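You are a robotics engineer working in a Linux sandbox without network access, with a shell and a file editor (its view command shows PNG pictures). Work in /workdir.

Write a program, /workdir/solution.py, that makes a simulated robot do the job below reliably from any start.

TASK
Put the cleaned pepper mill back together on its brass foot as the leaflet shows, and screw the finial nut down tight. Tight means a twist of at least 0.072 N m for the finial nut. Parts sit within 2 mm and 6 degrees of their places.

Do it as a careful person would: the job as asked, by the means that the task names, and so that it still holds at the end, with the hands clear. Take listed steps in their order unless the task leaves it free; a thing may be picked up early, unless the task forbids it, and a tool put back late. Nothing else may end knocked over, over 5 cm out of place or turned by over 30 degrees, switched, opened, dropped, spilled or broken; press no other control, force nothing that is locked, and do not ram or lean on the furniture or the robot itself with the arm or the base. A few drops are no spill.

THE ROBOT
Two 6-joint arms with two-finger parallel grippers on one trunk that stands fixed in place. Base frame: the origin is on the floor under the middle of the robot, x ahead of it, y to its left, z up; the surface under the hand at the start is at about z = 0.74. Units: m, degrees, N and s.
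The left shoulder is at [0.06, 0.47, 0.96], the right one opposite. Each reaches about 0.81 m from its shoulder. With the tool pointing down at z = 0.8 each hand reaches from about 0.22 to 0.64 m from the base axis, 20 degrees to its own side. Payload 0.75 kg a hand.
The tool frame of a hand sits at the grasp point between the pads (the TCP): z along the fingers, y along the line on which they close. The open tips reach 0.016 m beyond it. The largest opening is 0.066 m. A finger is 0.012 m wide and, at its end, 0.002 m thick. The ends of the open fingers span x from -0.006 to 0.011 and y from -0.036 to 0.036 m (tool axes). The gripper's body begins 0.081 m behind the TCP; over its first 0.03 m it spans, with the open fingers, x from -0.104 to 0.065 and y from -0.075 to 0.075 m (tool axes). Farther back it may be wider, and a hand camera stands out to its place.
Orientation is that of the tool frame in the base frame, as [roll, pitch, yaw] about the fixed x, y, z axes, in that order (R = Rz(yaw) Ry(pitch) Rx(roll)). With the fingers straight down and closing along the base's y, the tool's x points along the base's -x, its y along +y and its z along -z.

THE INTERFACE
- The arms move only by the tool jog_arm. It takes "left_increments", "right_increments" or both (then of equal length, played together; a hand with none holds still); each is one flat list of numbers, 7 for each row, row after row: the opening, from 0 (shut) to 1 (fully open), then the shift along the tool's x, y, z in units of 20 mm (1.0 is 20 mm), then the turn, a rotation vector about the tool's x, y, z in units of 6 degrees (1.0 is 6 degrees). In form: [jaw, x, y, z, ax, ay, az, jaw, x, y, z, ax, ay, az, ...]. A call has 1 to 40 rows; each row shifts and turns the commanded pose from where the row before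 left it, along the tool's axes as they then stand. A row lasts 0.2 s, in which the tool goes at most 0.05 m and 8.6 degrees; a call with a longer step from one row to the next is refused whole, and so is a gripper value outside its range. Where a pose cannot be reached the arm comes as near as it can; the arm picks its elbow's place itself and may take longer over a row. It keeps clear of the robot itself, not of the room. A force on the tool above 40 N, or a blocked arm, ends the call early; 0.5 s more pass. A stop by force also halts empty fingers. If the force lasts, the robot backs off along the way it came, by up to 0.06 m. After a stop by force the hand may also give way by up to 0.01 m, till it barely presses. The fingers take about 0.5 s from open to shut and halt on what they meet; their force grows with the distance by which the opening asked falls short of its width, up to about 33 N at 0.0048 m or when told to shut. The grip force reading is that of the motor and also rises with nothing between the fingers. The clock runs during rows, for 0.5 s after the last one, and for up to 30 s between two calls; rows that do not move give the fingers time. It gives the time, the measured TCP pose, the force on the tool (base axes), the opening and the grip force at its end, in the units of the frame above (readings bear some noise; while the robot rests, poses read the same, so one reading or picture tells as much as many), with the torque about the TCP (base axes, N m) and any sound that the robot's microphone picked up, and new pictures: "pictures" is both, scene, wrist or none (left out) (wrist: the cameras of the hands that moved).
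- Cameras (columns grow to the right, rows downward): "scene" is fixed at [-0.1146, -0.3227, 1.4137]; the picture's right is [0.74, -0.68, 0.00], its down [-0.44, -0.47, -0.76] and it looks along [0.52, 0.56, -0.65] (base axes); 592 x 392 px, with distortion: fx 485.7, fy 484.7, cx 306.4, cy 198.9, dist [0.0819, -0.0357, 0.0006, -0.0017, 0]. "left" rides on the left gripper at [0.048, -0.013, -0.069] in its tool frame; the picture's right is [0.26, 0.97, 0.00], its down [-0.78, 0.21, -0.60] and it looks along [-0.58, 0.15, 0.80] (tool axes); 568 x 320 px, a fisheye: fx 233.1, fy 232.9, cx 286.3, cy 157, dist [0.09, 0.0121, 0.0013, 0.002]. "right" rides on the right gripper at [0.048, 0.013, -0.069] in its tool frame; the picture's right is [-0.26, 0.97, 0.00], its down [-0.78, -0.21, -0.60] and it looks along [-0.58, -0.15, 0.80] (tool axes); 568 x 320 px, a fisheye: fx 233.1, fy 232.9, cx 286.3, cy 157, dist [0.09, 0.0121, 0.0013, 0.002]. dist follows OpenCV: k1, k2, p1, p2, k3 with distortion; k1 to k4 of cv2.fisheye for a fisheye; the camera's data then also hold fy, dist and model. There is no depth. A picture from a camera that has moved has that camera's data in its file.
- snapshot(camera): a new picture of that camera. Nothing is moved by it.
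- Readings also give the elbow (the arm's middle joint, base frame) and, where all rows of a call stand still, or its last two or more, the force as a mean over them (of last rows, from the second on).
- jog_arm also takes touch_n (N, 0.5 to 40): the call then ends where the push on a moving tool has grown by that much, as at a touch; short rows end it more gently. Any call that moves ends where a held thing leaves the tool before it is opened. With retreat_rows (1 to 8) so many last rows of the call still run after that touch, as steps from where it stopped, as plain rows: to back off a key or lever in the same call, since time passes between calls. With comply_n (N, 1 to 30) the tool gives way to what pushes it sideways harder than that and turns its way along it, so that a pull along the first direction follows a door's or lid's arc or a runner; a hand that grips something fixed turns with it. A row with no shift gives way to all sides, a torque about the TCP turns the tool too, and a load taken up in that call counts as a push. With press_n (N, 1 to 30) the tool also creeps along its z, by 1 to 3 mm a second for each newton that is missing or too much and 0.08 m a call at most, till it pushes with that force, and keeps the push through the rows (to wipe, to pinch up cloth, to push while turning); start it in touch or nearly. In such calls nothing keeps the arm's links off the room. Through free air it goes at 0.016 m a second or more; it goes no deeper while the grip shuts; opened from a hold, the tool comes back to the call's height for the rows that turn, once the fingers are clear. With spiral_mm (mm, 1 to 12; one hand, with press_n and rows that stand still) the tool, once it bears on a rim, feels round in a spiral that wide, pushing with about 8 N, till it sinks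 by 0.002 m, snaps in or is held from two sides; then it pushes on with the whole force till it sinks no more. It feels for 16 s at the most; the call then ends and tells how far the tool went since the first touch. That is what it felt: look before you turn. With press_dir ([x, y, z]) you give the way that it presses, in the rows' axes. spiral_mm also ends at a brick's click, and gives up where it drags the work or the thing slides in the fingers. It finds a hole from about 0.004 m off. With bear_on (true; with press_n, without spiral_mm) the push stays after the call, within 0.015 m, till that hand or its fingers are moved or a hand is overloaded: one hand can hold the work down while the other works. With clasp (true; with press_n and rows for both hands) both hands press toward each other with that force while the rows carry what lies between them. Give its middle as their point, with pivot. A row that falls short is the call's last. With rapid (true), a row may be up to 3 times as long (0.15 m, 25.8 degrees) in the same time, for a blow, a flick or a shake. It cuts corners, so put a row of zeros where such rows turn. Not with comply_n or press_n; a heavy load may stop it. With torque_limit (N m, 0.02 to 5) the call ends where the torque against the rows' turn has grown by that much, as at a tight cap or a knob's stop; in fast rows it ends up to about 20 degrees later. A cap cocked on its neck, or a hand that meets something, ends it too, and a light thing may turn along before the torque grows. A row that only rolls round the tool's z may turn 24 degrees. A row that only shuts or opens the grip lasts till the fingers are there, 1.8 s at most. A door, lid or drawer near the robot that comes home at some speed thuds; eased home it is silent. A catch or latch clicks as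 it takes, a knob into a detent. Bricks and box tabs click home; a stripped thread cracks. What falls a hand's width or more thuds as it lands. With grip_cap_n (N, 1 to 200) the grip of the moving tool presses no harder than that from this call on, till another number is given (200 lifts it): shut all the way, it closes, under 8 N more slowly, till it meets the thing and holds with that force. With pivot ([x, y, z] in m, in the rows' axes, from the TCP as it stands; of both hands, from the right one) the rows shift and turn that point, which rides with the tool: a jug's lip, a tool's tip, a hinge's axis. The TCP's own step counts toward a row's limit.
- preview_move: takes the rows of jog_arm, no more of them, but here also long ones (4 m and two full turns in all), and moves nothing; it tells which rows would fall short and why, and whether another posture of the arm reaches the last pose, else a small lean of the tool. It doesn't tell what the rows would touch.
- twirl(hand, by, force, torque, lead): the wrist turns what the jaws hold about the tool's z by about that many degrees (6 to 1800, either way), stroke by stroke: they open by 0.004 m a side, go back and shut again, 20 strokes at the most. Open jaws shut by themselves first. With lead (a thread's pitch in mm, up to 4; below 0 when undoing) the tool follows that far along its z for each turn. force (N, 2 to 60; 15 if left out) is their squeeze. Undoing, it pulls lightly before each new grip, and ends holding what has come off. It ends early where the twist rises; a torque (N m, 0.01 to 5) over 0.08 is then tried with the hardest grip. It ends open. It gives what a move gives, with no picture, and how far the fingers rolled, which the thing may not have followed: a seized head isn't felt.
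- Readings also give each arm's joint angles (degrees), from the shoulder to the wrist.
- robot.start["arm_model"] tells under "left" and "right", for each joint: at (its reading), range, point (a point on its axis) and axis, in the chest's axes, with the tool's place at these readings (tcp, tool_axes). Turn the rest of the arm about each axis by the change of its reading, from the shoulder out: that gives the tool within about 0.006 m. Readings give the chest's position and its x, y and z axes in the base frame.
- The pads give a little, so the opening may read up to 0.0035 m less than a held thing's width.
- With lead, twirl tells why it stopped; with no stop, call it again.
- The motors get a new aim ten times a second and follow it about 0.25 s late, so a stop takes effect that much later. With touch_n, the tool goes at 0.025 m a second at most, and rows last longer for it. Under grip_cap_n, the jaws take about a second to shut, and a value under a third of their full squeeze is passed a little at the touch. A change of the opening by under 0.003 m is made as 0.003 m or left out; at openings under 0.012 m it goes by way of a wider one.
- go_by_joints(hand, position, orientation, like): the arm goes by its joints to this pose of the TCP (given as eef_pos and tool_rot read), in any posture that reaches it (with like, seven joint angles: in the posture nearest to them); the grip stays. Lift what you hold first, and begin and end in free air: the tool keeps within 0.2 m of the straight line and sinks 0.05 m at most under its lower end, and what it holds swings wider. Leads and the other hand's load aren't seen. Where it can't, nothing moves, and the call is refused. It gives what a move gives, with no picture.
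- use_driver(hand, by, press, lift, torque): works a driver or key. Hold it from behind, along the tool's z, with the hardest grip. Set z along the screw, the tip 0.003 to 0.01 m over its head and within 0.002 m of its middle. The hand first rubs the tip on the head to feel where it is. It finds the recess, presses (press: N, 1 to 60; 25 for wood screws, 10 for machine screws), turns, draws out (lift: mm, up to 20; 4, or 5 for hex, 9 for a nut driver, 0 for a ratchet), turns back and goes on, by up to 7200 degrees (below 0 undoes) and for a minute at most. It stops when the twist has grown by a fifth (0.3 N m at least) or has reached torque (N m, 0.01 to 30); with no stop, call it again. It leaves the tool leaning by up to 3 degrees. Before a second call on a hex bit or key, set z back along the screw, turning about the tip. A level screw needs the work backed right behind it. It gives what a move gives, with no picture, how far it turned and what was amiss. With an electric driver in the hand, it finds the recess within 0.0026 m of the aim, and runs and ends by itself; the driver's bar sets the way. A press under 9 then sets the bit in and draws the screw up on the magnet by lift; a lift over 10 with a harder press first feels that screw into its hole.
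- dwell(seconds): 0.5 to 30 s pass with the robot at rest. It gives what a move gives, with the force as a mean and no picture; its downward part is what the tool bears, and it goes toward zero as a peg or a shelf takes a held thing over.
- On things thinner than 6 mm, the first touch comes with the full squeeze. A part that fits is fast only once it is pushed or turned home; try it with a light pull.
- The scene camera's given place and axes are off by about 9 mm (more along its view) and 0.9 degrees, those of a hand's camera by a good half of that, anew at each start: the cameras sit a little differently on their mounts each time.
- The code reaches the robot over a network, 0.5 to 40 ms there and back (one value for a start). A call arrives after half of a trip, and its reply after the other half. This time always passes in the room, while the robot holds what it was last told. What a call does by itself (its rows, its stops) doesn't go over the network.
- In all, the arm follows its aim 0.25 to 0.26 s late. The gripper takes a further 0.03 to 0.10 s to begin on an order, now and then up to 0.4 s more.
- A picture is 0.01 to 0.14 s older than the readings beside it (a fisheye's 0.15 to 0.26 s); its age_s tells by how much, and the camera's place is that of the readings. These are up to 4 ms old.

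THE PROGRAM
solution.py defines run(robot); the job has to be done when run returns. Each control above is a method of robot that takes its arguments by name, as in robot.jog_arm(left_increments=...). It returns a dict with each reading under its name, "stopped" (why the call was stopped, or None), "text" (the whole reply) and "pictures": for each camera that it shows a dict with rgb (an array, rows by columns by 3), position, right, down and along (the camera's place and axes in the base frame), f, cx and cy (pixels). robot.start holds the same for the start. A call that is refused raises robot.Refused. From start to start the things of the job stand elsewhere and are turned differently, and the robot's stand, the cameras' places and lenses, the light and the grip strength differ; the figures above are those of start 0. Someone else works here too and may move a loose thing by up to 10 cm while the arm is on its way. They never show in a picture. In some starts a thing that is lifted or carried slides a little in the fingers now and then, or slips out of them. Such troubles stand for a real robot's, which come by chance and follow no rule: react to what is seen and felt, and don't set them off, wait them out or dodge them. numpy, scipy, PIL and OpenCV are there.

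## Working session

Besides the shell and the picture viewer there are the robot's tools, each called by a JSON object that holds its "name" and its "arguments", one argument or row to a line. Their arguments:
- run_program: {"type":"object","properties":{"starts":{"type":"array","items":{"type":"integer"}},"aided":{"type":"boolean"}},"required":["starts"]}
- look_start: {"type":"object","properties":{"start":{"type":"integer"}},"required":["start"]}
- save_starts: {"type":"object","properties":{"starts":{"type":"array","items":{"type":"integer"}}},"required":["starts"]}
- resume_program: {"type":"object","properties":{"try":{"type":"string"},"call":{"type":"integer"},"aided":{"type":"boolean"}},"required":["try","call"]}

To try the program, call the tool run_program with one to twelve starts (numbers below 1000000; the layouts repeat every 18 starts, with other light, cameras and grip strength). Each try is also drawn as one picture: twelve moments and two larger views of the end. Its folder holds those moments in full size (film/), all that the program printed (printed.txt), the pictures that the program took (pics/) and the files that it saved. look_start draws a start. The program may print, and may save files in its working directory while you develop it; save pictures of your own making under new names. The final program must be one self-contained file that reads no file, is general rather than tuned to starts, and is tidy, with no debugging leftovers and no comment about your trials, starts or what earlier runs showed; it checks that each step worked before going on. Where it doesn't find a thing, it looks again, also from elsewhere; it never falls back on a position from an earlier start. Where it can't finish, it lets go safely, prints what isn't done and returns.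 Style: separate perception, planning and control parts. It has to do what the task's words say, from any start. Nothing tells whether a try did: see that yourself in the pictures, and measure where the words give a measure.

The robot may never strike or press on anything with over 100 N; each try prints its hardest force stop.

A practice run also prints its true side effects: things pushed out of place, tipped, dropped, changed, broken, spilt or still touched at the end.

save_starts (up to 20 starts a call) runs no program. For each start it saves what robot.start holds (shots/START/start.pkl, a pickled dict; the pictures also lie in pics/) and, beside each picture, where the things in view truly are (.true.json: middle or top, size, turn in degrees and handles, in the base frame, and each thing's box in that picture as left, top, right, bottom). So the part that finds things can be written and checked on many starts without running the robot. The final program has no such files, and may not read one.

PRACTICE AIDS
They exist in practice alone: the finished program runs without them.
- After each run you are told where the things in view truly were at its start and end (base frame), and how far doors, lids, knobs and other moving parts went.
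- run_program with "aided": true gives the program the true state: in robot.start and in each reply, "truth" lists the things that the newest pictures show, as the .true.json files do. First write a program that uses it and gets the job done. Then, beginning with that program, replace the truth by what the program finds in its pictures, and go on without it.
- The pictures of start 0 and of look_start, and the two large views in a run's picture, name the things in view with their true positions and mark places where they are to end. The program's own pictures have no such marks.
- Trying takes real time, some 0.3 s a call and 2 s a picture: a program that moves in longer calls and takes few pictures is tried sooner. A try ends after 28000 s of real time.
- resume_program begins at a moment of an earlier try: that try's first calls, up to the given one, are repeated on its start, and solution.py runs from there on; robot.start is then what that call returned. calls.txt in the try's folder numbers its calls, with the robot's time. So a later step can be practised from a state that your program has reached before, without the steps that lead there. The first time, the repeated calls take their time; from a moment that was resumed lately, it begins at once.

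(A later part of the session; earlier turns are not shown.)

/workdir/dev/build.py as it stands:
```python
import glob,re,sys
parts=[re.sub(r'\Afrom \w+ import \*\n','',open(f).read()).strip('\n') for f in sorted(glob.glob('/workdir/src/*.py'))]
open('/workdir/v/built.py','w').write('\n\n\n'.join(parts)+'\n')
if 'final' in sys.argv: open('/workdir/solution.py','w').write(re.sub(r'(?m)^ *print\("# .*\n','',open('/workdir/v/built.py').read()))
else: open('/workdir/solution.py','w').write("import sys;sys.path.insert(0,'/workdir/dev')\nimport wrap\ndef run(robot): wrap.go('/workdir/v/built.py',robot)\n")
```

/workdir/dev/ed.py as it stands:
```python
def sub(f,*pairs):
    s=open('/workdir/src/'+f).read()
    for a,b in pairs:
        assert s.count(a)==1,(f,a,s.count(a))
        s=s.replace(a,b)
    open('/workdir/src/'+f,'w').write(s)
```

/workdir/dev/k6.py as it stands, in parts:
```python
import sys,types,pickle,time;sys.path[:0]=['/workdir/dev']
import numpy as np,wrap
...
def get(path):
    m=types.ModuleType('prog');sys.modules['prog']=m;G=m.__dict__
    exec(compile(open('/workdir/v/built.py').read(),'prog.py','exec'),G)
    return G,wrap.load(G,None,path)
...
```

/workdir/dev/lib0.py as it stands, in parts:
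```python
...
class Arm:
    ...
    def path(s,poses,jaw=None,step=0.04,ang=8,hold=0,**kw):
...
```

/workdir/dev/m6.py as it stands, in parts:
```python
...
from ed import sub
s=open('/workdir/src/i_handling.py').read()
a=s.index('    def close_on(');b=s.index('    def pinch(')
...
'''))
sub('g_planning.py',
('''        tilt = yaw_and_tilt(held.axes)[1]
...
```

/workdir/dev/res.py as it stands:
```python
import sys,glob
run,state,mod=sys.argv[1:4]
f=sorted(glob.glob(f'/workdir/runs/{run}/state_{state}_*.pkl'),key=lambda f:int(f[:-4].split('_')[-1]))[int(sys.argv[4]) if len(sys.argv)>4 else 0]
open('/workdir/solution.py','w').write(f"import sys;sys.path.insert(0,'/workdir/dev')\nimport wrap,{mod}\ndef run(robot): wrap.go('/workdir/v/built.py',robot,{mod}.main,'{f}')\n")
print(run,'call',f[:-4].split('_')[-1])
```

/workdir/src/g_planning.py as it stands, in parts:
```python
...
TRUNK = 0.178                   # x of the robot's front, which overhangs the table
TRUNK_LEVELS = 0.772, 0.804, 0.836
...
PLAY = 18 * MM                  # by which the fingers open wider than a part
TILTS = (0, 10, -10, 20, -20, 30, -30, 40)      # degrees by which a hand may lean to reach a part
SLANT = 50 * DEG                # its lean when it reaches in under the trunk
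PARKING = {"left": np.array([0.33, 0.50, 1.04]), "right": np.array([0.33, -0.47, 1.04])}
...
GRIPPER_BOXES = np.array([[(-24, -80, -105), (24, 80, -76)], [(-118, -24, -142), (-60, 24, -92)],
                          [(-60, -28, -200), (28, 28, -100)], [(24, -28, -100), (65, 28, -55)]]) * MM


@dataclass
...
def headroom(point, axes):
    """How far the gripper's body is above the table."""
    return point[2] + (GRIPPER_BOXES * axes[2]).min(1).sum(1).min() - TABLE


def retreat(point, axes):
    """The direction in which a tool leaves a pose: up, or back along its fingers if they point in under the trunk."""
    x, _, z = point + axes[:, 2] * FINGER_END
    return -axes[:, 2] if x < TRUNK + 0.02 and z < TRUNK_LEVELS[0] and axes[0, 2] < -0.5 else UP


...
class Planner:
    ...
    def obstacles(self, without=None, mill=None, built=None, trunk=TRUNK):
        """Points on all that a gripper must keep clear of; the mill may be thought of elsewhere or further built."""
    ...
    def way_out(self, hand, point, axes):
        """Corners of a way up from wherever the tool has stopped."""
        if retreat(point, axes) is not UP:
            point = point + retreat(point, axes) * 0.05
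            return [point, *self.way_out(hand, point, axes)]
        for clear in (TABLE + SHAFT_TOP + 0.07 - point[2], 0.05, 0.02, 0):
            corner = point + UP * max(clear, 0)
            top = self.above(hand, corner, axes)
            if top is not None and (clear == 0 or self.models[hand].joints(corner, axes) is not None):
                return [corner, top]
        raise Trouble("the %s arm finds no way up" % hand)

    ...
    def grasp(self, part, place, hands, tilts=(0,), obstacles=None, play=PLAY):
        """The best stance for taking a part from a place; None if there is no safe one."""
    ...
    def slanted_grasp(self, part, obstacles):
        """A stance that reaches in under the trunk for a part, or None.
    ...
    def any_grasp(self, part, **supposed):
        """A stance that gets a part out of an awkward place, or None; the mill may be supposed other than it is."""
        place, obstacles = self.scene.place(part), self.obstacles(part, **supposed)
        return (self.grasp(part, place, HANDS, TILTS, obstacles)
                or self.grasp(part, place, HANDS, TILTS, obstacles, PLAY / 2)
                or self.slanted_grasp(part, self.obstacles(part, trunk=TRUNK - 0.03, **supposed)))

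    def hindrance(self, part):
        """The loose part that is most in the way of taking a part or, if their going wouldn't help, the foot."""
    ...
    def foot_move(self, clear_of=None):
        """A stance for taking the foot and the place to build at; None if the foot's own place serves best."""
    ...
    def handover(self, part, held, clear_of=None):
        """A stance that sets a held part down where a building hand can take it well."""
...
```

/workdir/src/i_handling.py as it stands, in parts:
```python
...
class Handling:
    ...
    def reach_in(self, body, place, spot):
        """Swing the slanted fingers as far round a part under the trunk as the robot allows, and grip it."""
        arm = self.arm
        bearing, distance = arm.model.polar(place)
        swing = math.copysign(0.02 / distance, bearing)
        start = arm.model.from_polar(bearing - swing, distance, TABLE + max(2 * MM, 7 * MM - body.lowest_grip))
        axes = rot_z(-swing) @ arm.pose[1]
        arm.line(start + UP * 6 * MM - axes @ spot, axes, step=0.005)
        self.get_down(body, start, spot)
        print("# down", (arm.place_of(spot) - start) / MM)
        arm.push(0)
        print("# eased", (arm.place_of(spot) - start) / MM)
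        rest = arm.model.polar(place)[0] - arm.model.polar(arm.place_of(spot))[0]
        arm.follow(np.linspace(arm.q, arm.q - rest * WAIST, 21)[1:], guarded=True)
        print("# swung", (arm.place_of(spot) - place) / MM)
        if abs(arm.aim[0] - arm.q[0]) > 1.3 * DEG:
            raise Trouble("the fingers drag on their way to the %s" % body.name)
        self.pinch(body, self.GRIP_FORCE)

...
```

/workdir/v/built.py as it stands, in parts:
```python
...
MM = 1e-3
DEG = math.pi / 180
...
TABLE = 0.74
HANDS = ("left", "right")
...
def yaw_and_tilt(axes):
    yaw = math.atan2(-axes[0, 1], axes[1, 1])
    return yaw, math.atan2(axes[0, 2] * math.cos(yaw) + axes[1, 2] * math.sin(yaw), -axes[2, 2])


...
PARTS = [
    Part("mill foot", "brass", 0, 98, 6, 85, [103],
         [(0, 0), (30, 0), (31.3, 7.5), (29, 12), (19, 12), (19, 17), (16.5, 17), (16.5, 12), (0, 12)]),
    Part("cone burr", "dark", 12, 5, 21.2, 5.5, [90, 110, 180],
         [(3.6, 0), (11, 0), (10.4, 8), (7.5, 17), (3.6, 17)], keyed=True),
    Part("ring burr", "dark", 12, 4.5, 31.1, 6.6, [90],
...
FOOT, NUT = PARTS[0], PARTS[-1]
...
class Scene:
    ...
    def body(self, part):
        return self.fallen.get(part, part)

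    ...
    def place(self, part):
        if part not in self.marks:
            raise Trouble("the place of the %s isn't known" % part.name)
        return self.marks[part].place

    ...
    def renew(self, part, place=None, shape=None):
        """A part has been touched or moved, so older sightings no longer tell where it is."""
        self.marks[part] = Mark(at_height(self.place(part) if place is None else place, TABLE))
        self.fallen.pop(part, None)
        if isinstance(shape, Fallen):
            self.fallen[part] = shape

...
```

```bash
cd /workdir && python - <<'E'
import sys;sys.path.insert(0,'/workdir/dev')
from ed import sub
sub('i_handling.py',('TABLE + max(2 * MM, 7 * MM - body.lowest_grip))','TABLE + max(0, 5 * MM - body.lowest_grip))'))
sub('g_planning.py',
('SLANT = 50 * DEG ','SLANT = 55 * DEG '),
('''(65, 28, -55)]]) * MM
''','''(65, 28, -55)]]) * MM
BODY_CORNERS = np.array([(65, 0, -69), (-118, 0, -92)]) * MM        # that come nearest to the table as it leans
'''),
('''    return point[2] + (GRIPPER_BOXES * axes[2]).min(1).sum(1).min() - TABLE
''','''    return point[2] + (BODY_CORNERS @ axes[2]).min() - TABLE
'''),
('and z < TRUNK_LEVELS[0] and','and z < TRUNK_LEVELS[-1] and'),
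('''            point = point + retreat(point, axes) * 0.05
            return [point, *self.way_out(hand, point, axes)]
''','''            corners = point + [0.02, 0, 0] + np.outer([0, 0.04], retreat(point, axes))
            return [*corners, *self.way_out(hand, corners[1], axes)]
'''),
('''        return (self.grasp(part, place, HANDS, TILTS, obstacles)
                or self.grasp(part, place, HANDS, TILTS, obstacles, PLAY / 2)
                or self.slanted_grasp(part, self.obstacles(part, trunk=TRUNK - 0.03, **supposed)))
''','''        return (self.slanted_grasp(part, self.obstacles(part, trunk=TRUNK - 0.025, **supposed))
                or self.grasp(part, place, HANDS, TILTS, obstacles)
                or self.grasp(part, place, HANDS, TILTS, obstacles, PLAY / 2))
'''))
E
python dev/build.py; cat > dev/m9.py <<'E'
import sys;sys.path.insert(0,'/workdir/dev')
from k6 import *
import glob,time
G,job=get(glob.glob('/workdir/runs/061_start65/state_fit1_*')[0]);globals().update({k:v for k,v in G.items() if k!='__name__'})
sc,pl=job.scene,job.planner;cone=PARTS[int(sys.argv[1])]
def show(s): return '%s %s room %.1f gap %.0f %s'%(s.hand,np.degrees(yaw_and_tilt(s.axes)).round(),s.room*1e3,s.gap*1e3,retreat(s.point,s.axes).round(1))
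for y in (0.28,0.217,0.12,0.03,-0.05,-0.15,-0.25):
  for x in (0.2,0.19,0.175,0.165,0.155):
    keep=dict(sc.marks);sc.renew(cone,np.array([x,y,TABLE]));t=time.time();print(x,y,end=' ')
    try:
        for _ in range(5):
            s=pl.any_grasp(cone)
            if s: print(show(s),'->',pl.handover(cone,s).point[:2],end=' ');break
            o=pl.hindrance(cone)
            if o is FOOT: so,site=pl.foot_move(cone);sc.renew(FOOT,site)
            else:
                so=pl.any_grasp(o);del sc.marks[o];h=pl.handover(o,so,cone);sc.renew(o,h.point+h.axes@h.spot)
            print('[move',o.name,(sc.place(o)[:2]*1e3).round(),']',end=' ')
    except Trouble as e: print(e,end=' ')
    print('%.1fs'%(time.time()-t));sc.marks=keep
E
python dev/m9.py 1;  python dev/res.py 072_start70 recover3 m5
```

```text
0.2 0.28 [move tall barrel [370. 440.] ] [move drive plate [470. 440.] ] left [-174.   30.] room 6.4 gap 39 [0. 0. 1.] -> [0.232 0.22 ] 1.8s
0.19 0.28 [move tall barrel [370. 440.] ] [move mill head [470. 440.] ] [move drive plate [550. 480.] ] left [-174.   55.] room 8.7 gap 39 [0.8 0.1 0.6] -> [0.231 0.221] 2.0s
0.175 0.28 [move tall barrel [370. 440.] ] [move drive plate [470. 440.] ] [move mill head [550. 480.] ] left [-174.   55.] room 8.7 gap 39 [0.8 0.1 0.6] -> [0.231 0.221] 2.0s
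0.165 0.28 [move tall barrel [370. 440.] ] [move drive plate [470. 440.] ] left [-174.   55.] room 4.5 gap 39 [0.8 0.1 0.6] -> [0.231 0.222] 1.4s
0.155 0.28 no hand can get at the cone burr 0.8s
0.2 0.217 [move drive plate [350. 380.] ] left [179.  30.] room 7.9 gap 39 [0. 0. 1.] -> [0.232 0.22 ] 1.5s
0.19 0.217 [move drive plate [350. 380.] ] left [177.  40.] room 2.9 gap 30 [ 0.6 -0.   0.8] -> [0.232 0.219] 1.6s
0.175 0.217 [move tall barrel [370. 380.] ] [move drive plate [370. 480.] ] left [-175.   55.] room 8.6 gap 39 [0.8 0.1 0.6] -> [0.231 0.222] 1.8s
0.165 0.217 [move tall barrel [370. 380.] ] left [-175.   55.] room 3.7 gap 39 [0.8 0.1 0.6] -> [0.231 0.161] 0.9s
0.155 0.217 no hand can get at the cone burr 1.2s
0.2 0.12 left [-173.   40.] room 7.2 gap 39 [0.6 0.1 0.8] -> [0.231 0.161] 0.5s
0.19 0.12 left [-175.   40.] room 2.2 gap 30 [0.6 0.1 0.8] -> [0.231 0.161] 0.9s
0.175 0.12 [move ring burr [350. 380.] ] left [-175.   55.] room 8.7 gap 39 [0.8 0.1 0.6] -> [0.231 0.121] 1.5s
0.165 0.12 [move ring burr [350. 380.] ] left [-175.   55.] room 4.6 gap 39 [0.8 0.1 0.6] -> [0.231 0.121] 1.2s
0.155 0.12 no hand can get at the cone burr 2.3s
0.2 0.03 [move mill foot [340. 400.] ] right [179.  30.] room 8.2 gap 39 [0. 0. 1.] -> [0.232 0.039] 6.5s
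0.19 0.03 [move mill foot [340. 400.] ] left [-176.   55.] room 8.7 gap 39 [0.8 0.1 0.6] -> [0.232 0.021] 4.4s
0.175 0.03 [move mill foot [340. 400.] ] left [-176.   55.] room 8.7 gap 39 [0.8 0.1 0.6] -> [0.232 0.021] 3.7s
0.165 0.03 [move mill foot [340. 400.] ] left [-176.   55.] room 4.6 gap 39 [0.8 0.1 0.6] -> [0.232 0.021] 3.7s
0.155 0.03 no hand can get at the cone burr 3.2s
0.2 -0.05 left [-180.   30.] room 7.3 gap 39 [0. 0. 1.] -> [0.232 0.161] 0.5s
0.19 -0.05 [move mill foot [340. 400.] ] right [178.  55.] room 8.7 gap 39 [ 0.8 -0.   0.6] -> [0.231 0.019] 3.6s
0.175 -0.05 [move mill foot [340. 400.] ] right [178.  55.] room 8.7 gap 39 [ 0.8 -0.   0.6] -> [0.231 0.019] 3.2s
0.165 -0.05 [move mill foot [340. 400.] ] right [178.  55.] room 5.3 gap 39 [ 0.8 -0.   0.6] -> [0.231 0.039] 3.0s
0.155 -0.05 no hand can get at the cone burr 3.6s
0.2 -0.15 right [-174.   40.] room 7.8 gap 39 [0.6 0.1 0.8] -> [ 0.231 -0.101] 0.7s
0.19 -0.15 right [173.  40.] room 1.8 gap 30 [ 0.6 -0.1  0.8] -> [ 0.231 -0.201] 0.6s
0.175 -0.15 there is no room for the brass band 0.6s
0.165 -0.15 there is no room for the brass band 0.7s
0.155 -0.15 no hand can get at the cone burr 1.8s
0.2 -0.25 right [178.  30.] room 7.6 gap 39 [0. 0. 1.] -> [ 0.232 -0.2  ] 0.3s
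0.19 -0.25 right [178.  55.] room 8.7 gap 39 [ 0.8 -0.   0.6] -> [ 0.231 -0.201] 0.1s
0.175 -0.25 right [178.  55.] room 8.7 gap 39 [ 0.8 -0.   0.6] -> [ 0.231 -0.201] 0.1s
0.165 -0.25 right [178.  55.] room 5.1 gap 39 [ 0.8 -0.   0.6] -> [ 0.231 -0.201] 0.1s
0.155 -0.25 no hand can get at the cone burr 0.7s
072_start70 call 291
```

{"name": "resume_program", "arguments": {
  "try": "072_start70",
  "call": 291,
  "aided": true
}}

```text
start 70: the program ran to its end; ended at 571 s after 123 calls; force stops 0; side effects: none; picture: runs/077_start70/film.png
truly, at the start (base frame, m): mill foot middle [0.296, 0.292, 0.807], turned 155.0 degrees; cone burr middle [0.219, 0.223, 0.749], turned 89.0 degrees; ring burr middle [0.344, 0.15, 0.747], turned -90.0 degrees; spring middle [0.217, 0.06, 0.748], turned 144.0 degrees; shaft guide middle [0.221, -0.033, 0.744], turned 74.0 degrees; tall barrel middle [0.279, 0.133, 0.764], turned 100.0 degrees; brass band middle [0.301, -0.163, 0.746], turned 91.0 degrees; short barrel middle [0.395, -0.102, 0.754], turned 176.0 degrees; drive plate middle [0.388, -0.256, 0.746], turned -105.0 degrees; mill head middle [0.423, 0.224, 0.756], turned 178.0 degrees; finial nut middle [0.431, 0.042, 0.75], turned 151.0 degrees; pepper mill leaflet middle [0.574, 0.04, 0.873], turned -90.0 degrees
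truly, at the end (base frame, m): mill foot middle [0.238, 0.242, 0.807], turned 128.0 degrees; cone burr middle [0.238, 0.242, 0.76], turned -143.0 degrees; ring burr middle [0.238, 0.241, 0.759], turned -152.0 degrees; spring middle [0.239, 0.242, 0.777], turned -86.0 degrees; shaft guide middle [0.221, -0.033, 0.744], turned 74.0 degrees; tall barrel middle [0.279, 0.133, 0.764], turned 100.0 degrees; brass band middle [0.301, -0.163, 0.746], turned 91.0 degrees; short barrel middle [0.395, -0.102, 0.754], turned 176.0 degrees; drive plate middle [0.388, -0.256, 0.746], turned -105.0 degrees; mill head middle [0.423, 0.224, 0.756], turned 178.0 degrees; finial nut middle [0.431, 0.042, 0.75], turned 151.0 degrees; blue napkin middle [0.3, -0.511, 0.759], its own corners [[0.216, -0.513, 0.75], [0.294, -0.619, 0.742], [0.342, -0.412, 0.76], [0.27, -0.393, 0.743]], 21% lying open; folded orange t-shirt middle [0.262, 0.715, 0.771], turned -89.0 degrees; folded orange t-shirt middle [0.265, 0.719, 0.75], turned -91.0 degrees
spring fitted
calls 414
```

```bash
cd /workdir; ls; ls bak dev src; wc -l src/*.py; diff -r bak/src_068 src | head -700
```

```text
__pycache__
bak
dev
pics
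runs
shots
solution.py
src
start0
v
bak:
solution_025.py
solution_055.py
solution_057.py
solution_068.py
src_020
src_021
src_023
src_025
src_029
src_032
src_034
src_055
src_057
src_068

dev:
__pycache__
a1.py
a2.py
a3.py
a4.py
a5.py
a6.py
a7.py
a8.py
a9.py
ab.py
b1.py
b2.py
build.py
c1.py
c2.py
c3.py
c4.py
c5.py
c6.py
c7.py
c8.py
c9.py
cam.py
d1.py
d2.py
d3.py
d4.py
d5.py
d6.py
d7.py
d8.py
d9.py
dry.py
e1.py
e2.py
e3.py
e4.py
e49.py
e5.py
e_arm.py
ed.py
ex.py
ex2.py
exp.py
f1.py
f2.py
f3.py
f4.py
f5.py
f6.py
f7.py
f8.py
f9.py
fs.py
g1.py
g2.py
g3.py
g4.py
gh.py
gh2.py
h1.py
h2.py
k1.py
k10.py
k11.py
k12.py
k2.py
k3.py
k4.py
k5.py
k6.py
k7.py
k8.py
k8b.py
k9.py
lg.py
lib0.py
lib1.py
m1.py
m2.py
m3.py
m4.py
m5.py
m6.py
m7.py
m8.py
m9.py
mont.py
n1.py
n2.py
n3.py
n4.py
n5.py
n6.py
n7.py
n8.py
n9.py
plot.py
r1.py
r2.py
r3.py
r4.py
r5.py
res.py
shapes0.py
survey0.py
sv.py
t1.py
t2.py
t3.py
t4.py
t5.py
t6.py
t7.py
t8.py
t9.py
u1.py
u2.py
u3.py
u4.py
u5.py
u6.py
u7.py
u8.py
u9.py
w1.py
w2.py
w3.py
w4.py
w5.py
w6.py
w7.py
w8.py
w9.py
wrap.py
x1.py
x2.py
y1.py
y2.py
y3.py
y4.py
y5.py
y6.py
y7.py
y8.py
y9.py
z1.py
z2.py
z3.py

src:
__pycache__
a_geometry.py
b_parts.py
c_pictures.py
d_measure.py
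e_calibration.py
f_scene.py
g_planning.py
h_arm.py
i_handling.py
j_job.py
   155 src/a_geometry.py
   169 src/b_parts.py
   196 src/c_pictures.py
   164 src/d_measure.py
    80 src/e_calibration.py
   183 src/f_scene.py
   385 src/g_planning.py
   203 src/h_arm.py
   309 src/i_handling.py
   253 src/j_job.py
  2097 total
diff -r bak/src_068/g_planning.py src/g_planning.py
12a13
> SLANT = 55 * DEG                # its lean when it reaches in under the trunk
17a19
> BODY_CORNERS = np.array([(65, 0, -69), (-118, 0, -92)]) * MM        # that come nearest to the table as it leans
60c62
<     return point[2] + (GRIPPER_BOXES * axes[2]).min(1).sum(1).min() - TABLE
---
>     return point[2] + (BODY_CORNERS @ axes[2]).min() - TABLE
66c68
<     return -axes[:, 2] if x < TRUNK + 0.02 and z < TRUNK_LEVELS[0] and axes[0, 2] < -0.5 else UP
---
>     return -axes[:, 2] if x < TRUNK + 0.02 and z < TRUNK_LEVELS[-1] and axes[0, 2] < -0.5 else UP
118,119c120,121
<             point = point + retreat(point, axes) * 0.05
<             return [point, *self.way_out(hand, point, axes)]
---
>             corners = point + [0.02, 0, 0] + np.outer([0, 0.04], retreat(point, axes))
>             return [*corners, *self.way_out(hand, corners[1], axes)]
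163a166,171
>     @staticmethod
>     def pinched(body, across, tilt):
>         """Where a body's underside is to be, in tool axes, for the fingers' ends to hold it at this tool x and tilt."""
>         past = 5 * MM * max(0, tilt / DEG - 30) / 20        # or it would spring out of the fingers' corners
>         return [across, 0, FINGER_END] - tool_axes(0, tilt).T @ [past, 0, body.lowest_grip + MM * abs(math.sin(tilt))]
> 
170,172c178
<             end = np.array([across, 0, FINGER_END])
<             past = 5 * MM * max(0, tilt / DEG - 30) / 20        # or the part would spring out of the fingers' corners
<             spot = end - tool_axes(0, tilt).T @ [past, 0, body.lowest_grip + 1 * MM * abs(math.sin(tilt))]
---
>             spot = self.pinched(body, across, tilt)
178,185c184,203
<     def any_grasp(self, part, built=None):
<         """A stance that gets a part out of an awkward place, or None; the last resort reaches in under the trunk."""
<         for trunk, tilts, play in (TRUNK, TILTS, PLAY), (TRUNK, TILTS, PLAY / 2), (TRUNK - 0.02, [50], PLAY):
<             obstacles = self.obstacles(without=part, built=built, trunk=trunk)
<             stance = self.grasp(part, self.scene.place(part), HANDS, tilts, obstacles, play)
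<             if stance:
<                 return stance
<         return None
---
>     def slanted_grasp(self, part, obstacles):
>         """A stance that reaches in under the trunk for a part, or None.
> 
>         The robot keeps the fingers off its front, and lets them in deepest when it reads them as square to it.
>         """
>         place, body, stances = self.scene.place(part), self.scene.body(part), []
>         square, spot = tool_axes(math.pi, SLANT), self.pinched(body, 9 * MM, SLANT)
>         for hand, model in self.models.items():
>             q = model.joints(place - square @ spot, square)
>             if q is not None and place[0] < TRUNK + 0.02 and body.span(square[:, 1]) < FULL_GAP - 6 * MM:
>                 axes = tool_axes(math.pi - forward(hand, q)[1][:, 1] @ [1, 0, -0.5], SLANT)
>                 stances.append(self.stance(hand, place, [(axes, spot, opening(body.span(axes[:, 1])))], obstacles))
>         return max((s for s in stances if s and s.room > 3 * MM), key=lambda s: s.merit, default=None)
> 
>     def any_grasp(self, part, **supposed):
>         """A stance that gets a part out of an awkward place, or None; the mill may be supposed other than it is."""
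>         place, obstacles = self.scene.place(part), self.obstacles(part, **supposed)
>         return (self.slanted_grasp(part, self.obstacles(part, trunk=TRUNK - 0.025, **supposed))
>                 or self.grasp(part, place, HANDS, TILTS, obstacles)
>                 or self.grasp(part, place, HANDS, TILTS, obstacles, PLAY / 2))
188c206
<         """The loose part that is most in the way of taking a part, and a stance for taking it away."""
---
>         """The loose part that is most in the way of taking a part or, if their going wouldn't help, the foot."""
193,196c211,213
<             other = min(solids, key=lambda other: room(solids[other], boxes, poses))
<             stance = self.any_grasp(other)
<             if stance:
<                 return other, stance
---
>             return min(solids, key=lambda other: room(solids[other], boxes, poses))
>         if mill_shape(scene.built).height < FOOT.grip[2] and self.any_grasp(part, built=len(PARTS), mill=UP * 2):
>             return FOOT
234c251,253
<         choices = [(tool_axes(yaw, tilt), held.spot, held.gap) for yaw in self.yaws(held.hand, place)]
---
>         drop = max(0, 9 * MM - headroom(place - held.axes @ held.spot, held.axes))
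>         spot = held.spot - held.axes.T @ UP * drop
>         choices = [(tool_axes(yaw, tilt), spot, held.gap) for yaw in self.yaws(held.hand, place)]
282c301,305
<     def foot_move(self):
---
>     def in_lane(self, place, part):
>         """Whether a place is in the lane that a leaning hand may need to get at a part, if there is such a part."""
>         return part is not None and abs(place[1] - self.scene.place(part)[1]) < 0.15
> 
>     def foot_move(self, clear_of=None):
292c315,316
<             if not hands or place[0] < 0.24 or place[0] > scene.leaflet[0] - 0.06 and not beside_leaflet:
---
>             cramped = place[0] < 0.24 or place[0] > scene.leaflet[0] - 0.06 and not beside_leaflet
>             if not hands or cramped or self.in_lane(place, clear_of):
323,327c347,352
<     def handover(self, part, held, aside=False):
<         """A stance that sets a held part down where a building hand can take it well; aside: far from the others."""
<         builders, enough = self.builders() or HANDS, 0.1 if aside or not self.scene.stands(part) else 0.04
<         for place in self.roomy_places(part, builders, held.point, enough):
<             setting = self.models[held.hand].polar(place)[1] < 0.56 and self.setting(part, place, held)
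---
>     def handover(self, part, held, clear_of=None):
>         """A stance that sets a held part down where a building hand can take it well."""
>         builders = self.builders() or HANDS
>         for place in self.roomy_places(part, builders, held.point, 0.04 if self.scene.stands(part) else 0.1):
>             usable = self.models[held.hand].polar(place)[1] < 0.56 and not self.in_lane(place, clear_of)
>             setting = usable and self.setting(part, place, held)
diff -r bak/src_068/h_arm.py src/h_arm.py
6c6
< ROLL = np.eye(6)[5]
---
> WAIST, ROLL = np.eye(6)[[0, 5]]
73a74,80
>     def increments(self, rows):
>         return {self.hand + "_increments": [float(value) for row in rows for value in row]}
> 
>     def allows(self, aim):
>         """Whether the robot, which keeps the arm off its own body, would let the command go on to these angles."""
>         return "fall short" not in self.call("preview_move", **self.increments(self.rows(self.aim, aim)))["text"]
> 
80,81c87
<             flat = [float(value) for row in rows[first:first + 40] for value in row]
<             self.read(self.call("jog_arm", **{self.hand + "_increments": flat}, pictures="none", **options))
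---
>             self.read(self.call("jog_arm", **self.increments(rows[first:first + 40]), pictures="none", **options))
86c92
<     def follow(self, path, rest=1, steady=False):
---
>     def follow(self, path, rest=1, steady=False, guarded=False):
89a96
>         guarded: go only as far as the robot allows
101c108
<         self.send(aims, rest)
---
>         self.send(list(itertools.takewhile(self.allows, aims)) if guarded else aims, rest)
diff -r bak/src_068/i_handling.py src/i_handling.py
25a26
>         self.site = None        # where the foot is being carried
51,52c52,53
<         body = self.scene.body(self.scene.held)
<         return self.hold.spot + cylinder(-UP * 2 * MM, body.radius + 2 * MM, body.height + 3 * MM) @ self.hold.axes
---
>         shape = self.scene.shape(self.scene.held)
>         return self.hold.spot + cylinder(-UP * 2 * MM, shape.radius + 2 * MM, shape.height + 3 * MM) @ self.hold.axes
140,144c141,145
<         place = self.scene.place(part)
<         pictures = self.view(HANDS, place, 0.045, height, 3) or self.view(HANDS, place, 0.07, height, 3)
<         if not pictures:
<             raise Trouble("no hand gets near the %s" % part.name)
<         self.scene.judge(pictures, part)
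---
>         for aside, higher in (0.045, 0), (0.07, 0), (0.09, 0.05), (0.07, 0.08):
>             pictures = self.view(HANDS, self.scene.place(part), aside, height + higher, 3)
>             if pictures:
>                 return self.scene.judge(pictures, part)
>         raise Trouble("no hand gets near the %s" % part.name)
162c163
<         arm.line(place + back * 0.014 - axes @ stance.spot, axes, step=0.012, rest=2)
---
>         arm.line(place + back * (0.014 if back is UP else 0.03) - axes @ stance.spot, axes, step=0.012, rest=2)
165,167c166
<         if back is not UP:
<             arm.line(place + UP * 2 * MM - axes @ stance.spot, axes, step=0.004)
<         self.close_on(body, place, stance.spot)
---
>         (self.close_on if back is UP else self.reach_in)(body, place, stance.spot)
174a174,196
>         self.get_down(body, place, spot)
>         self.pinch(body, force)
> 
>     def reach_in(self, body, place, spot):
>         """Swing the slanted fingers as far round a part under the trunk as the robot allows, and grip it."""
>         arm = self.arm
>         bearing, distance = arm.model.polar(place)
>         swing = math.copysign(0.02 / distance, bearing)
>         start = arm.model.from_polar(bearing - swing, distance, TABLE + max(0, 5 * MM - body.lowest_grip))
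>         axes = rot_z(-swing) @ arm.pose[1]
>         arm.line(start + UP * 6 * MM - axes @ spot, axes, step=0.005)
>         self.get_down(body, start, spot)
>         print("# down", (arm.place_of(spot) - start) / MM)
>         arm.push(0)
>         print("# eased", (arm.place_of(spot) - start) / MM)
>         rest = arm.model.polar(place)[0] - arm.model.polar(arm.place_of(spot))[0]
>         arm.follow(np.linspace(arm.q, arm.q - rest * WAIST, 21)[1:], guarded=True)
>         print("# swung", (arm.place_of(spot) - place) / MM)
>         if abs(arm.aim[0] - arm.q[0]) > 1.3 * DEG:
>             raise Trouble("the fingers drag on their way to the %s" % body.name)
>         self.pinch(body, self.GRIP_FORCE)
> 
>     def get_down(self, body, place, spot):
187,188c209,212
<         arm.grip(force)
<         if abs(arm.gap - body.width) > 3 * MM if body in PARTS else arm.gap < 0.7 * body.thinnest:
---
> 
>     def pinch(self, body, force):
>         self.arm.grip(force)
>         if abs(self.arm.gap - body.width) > 3 * MM if body in PARTS else self.arm.gap < 0.7 * body.thinnest:
195c219
<         spot = axes.T @ (locate(arm.picture(), body.shape, place, 3 * MM).place - point)
---
>         spot = axes.T @ (locate(arm.picture(), self.scene.shape(part), place, 3 * MM).place - point)
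223c247
<     def set_aside(self):
---
>     def set_aside(self, clear_of=None):
225c249,261
<             self.set_down(self.planner.handover(self.scene.held, self.hold, aside=True))
---
>             self.set_down(self.planner.handover(self.scene.held, self.hold, clear_of))
> 
>     def place_foot(self, clear_of=None):
>         """Have the foot stand where there is room to build and the hands reach it."""
>         self.stand_up(FOOT)
>         if not self.scene.held:
>             move = self.planner.foot_move(clear_of)
>             if not move:
>                 return
>             stance, self.site = move
>             self.take(FOOT, stance)
>         self.set_down(self.planner.setting(FOOT, self.site, self.hold) or self.hold)
>         self.sight(FOOT, self.scene.place(FOOT))
228,229c264,265
<         """A stance for taking a part from an awkward place; other parts that are in the way are set aside."""
<         for _ in range(4):
---
>         """A stance for taking a part from an awkward place; what is in the way is set aside."""
>         for _ in range(5):
233,234c269,276
<             self.take(*self.planner.hindrance(part))
<             self.set_aside()
---
>             other = self.planner.hindrance(part)
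>             if other is FOOT:
>                 self.place_foot(clear_of=part)
>             elif stance := self.planner.any_grasp(other):
>                 self.take(other, stance)
>                 self.set_aside(clear_of=part)
>             else:
>                 break
diff -r bak/src_068/j_job.py src/j_job.py
25d24
<         self.site = None            # where the foot is being carried
68,79d66
< 
<     def place_foot(self):
<         """Have the foot stand where there is room to build and the hands reach it."""
<         self.stand_up(FOOT)
<         if not self.scene.held:
<             move = self.planner.foot_move()
<             if not move:
<                 return
<             stance, self.site = move
<             self.take(FOOT, stance)
<         self.set_down(self.planner.setting(FOOT, self.site, self.hold) or self.hold)
<         self.sight(FOOT, self.scene.place(FOOT))
```

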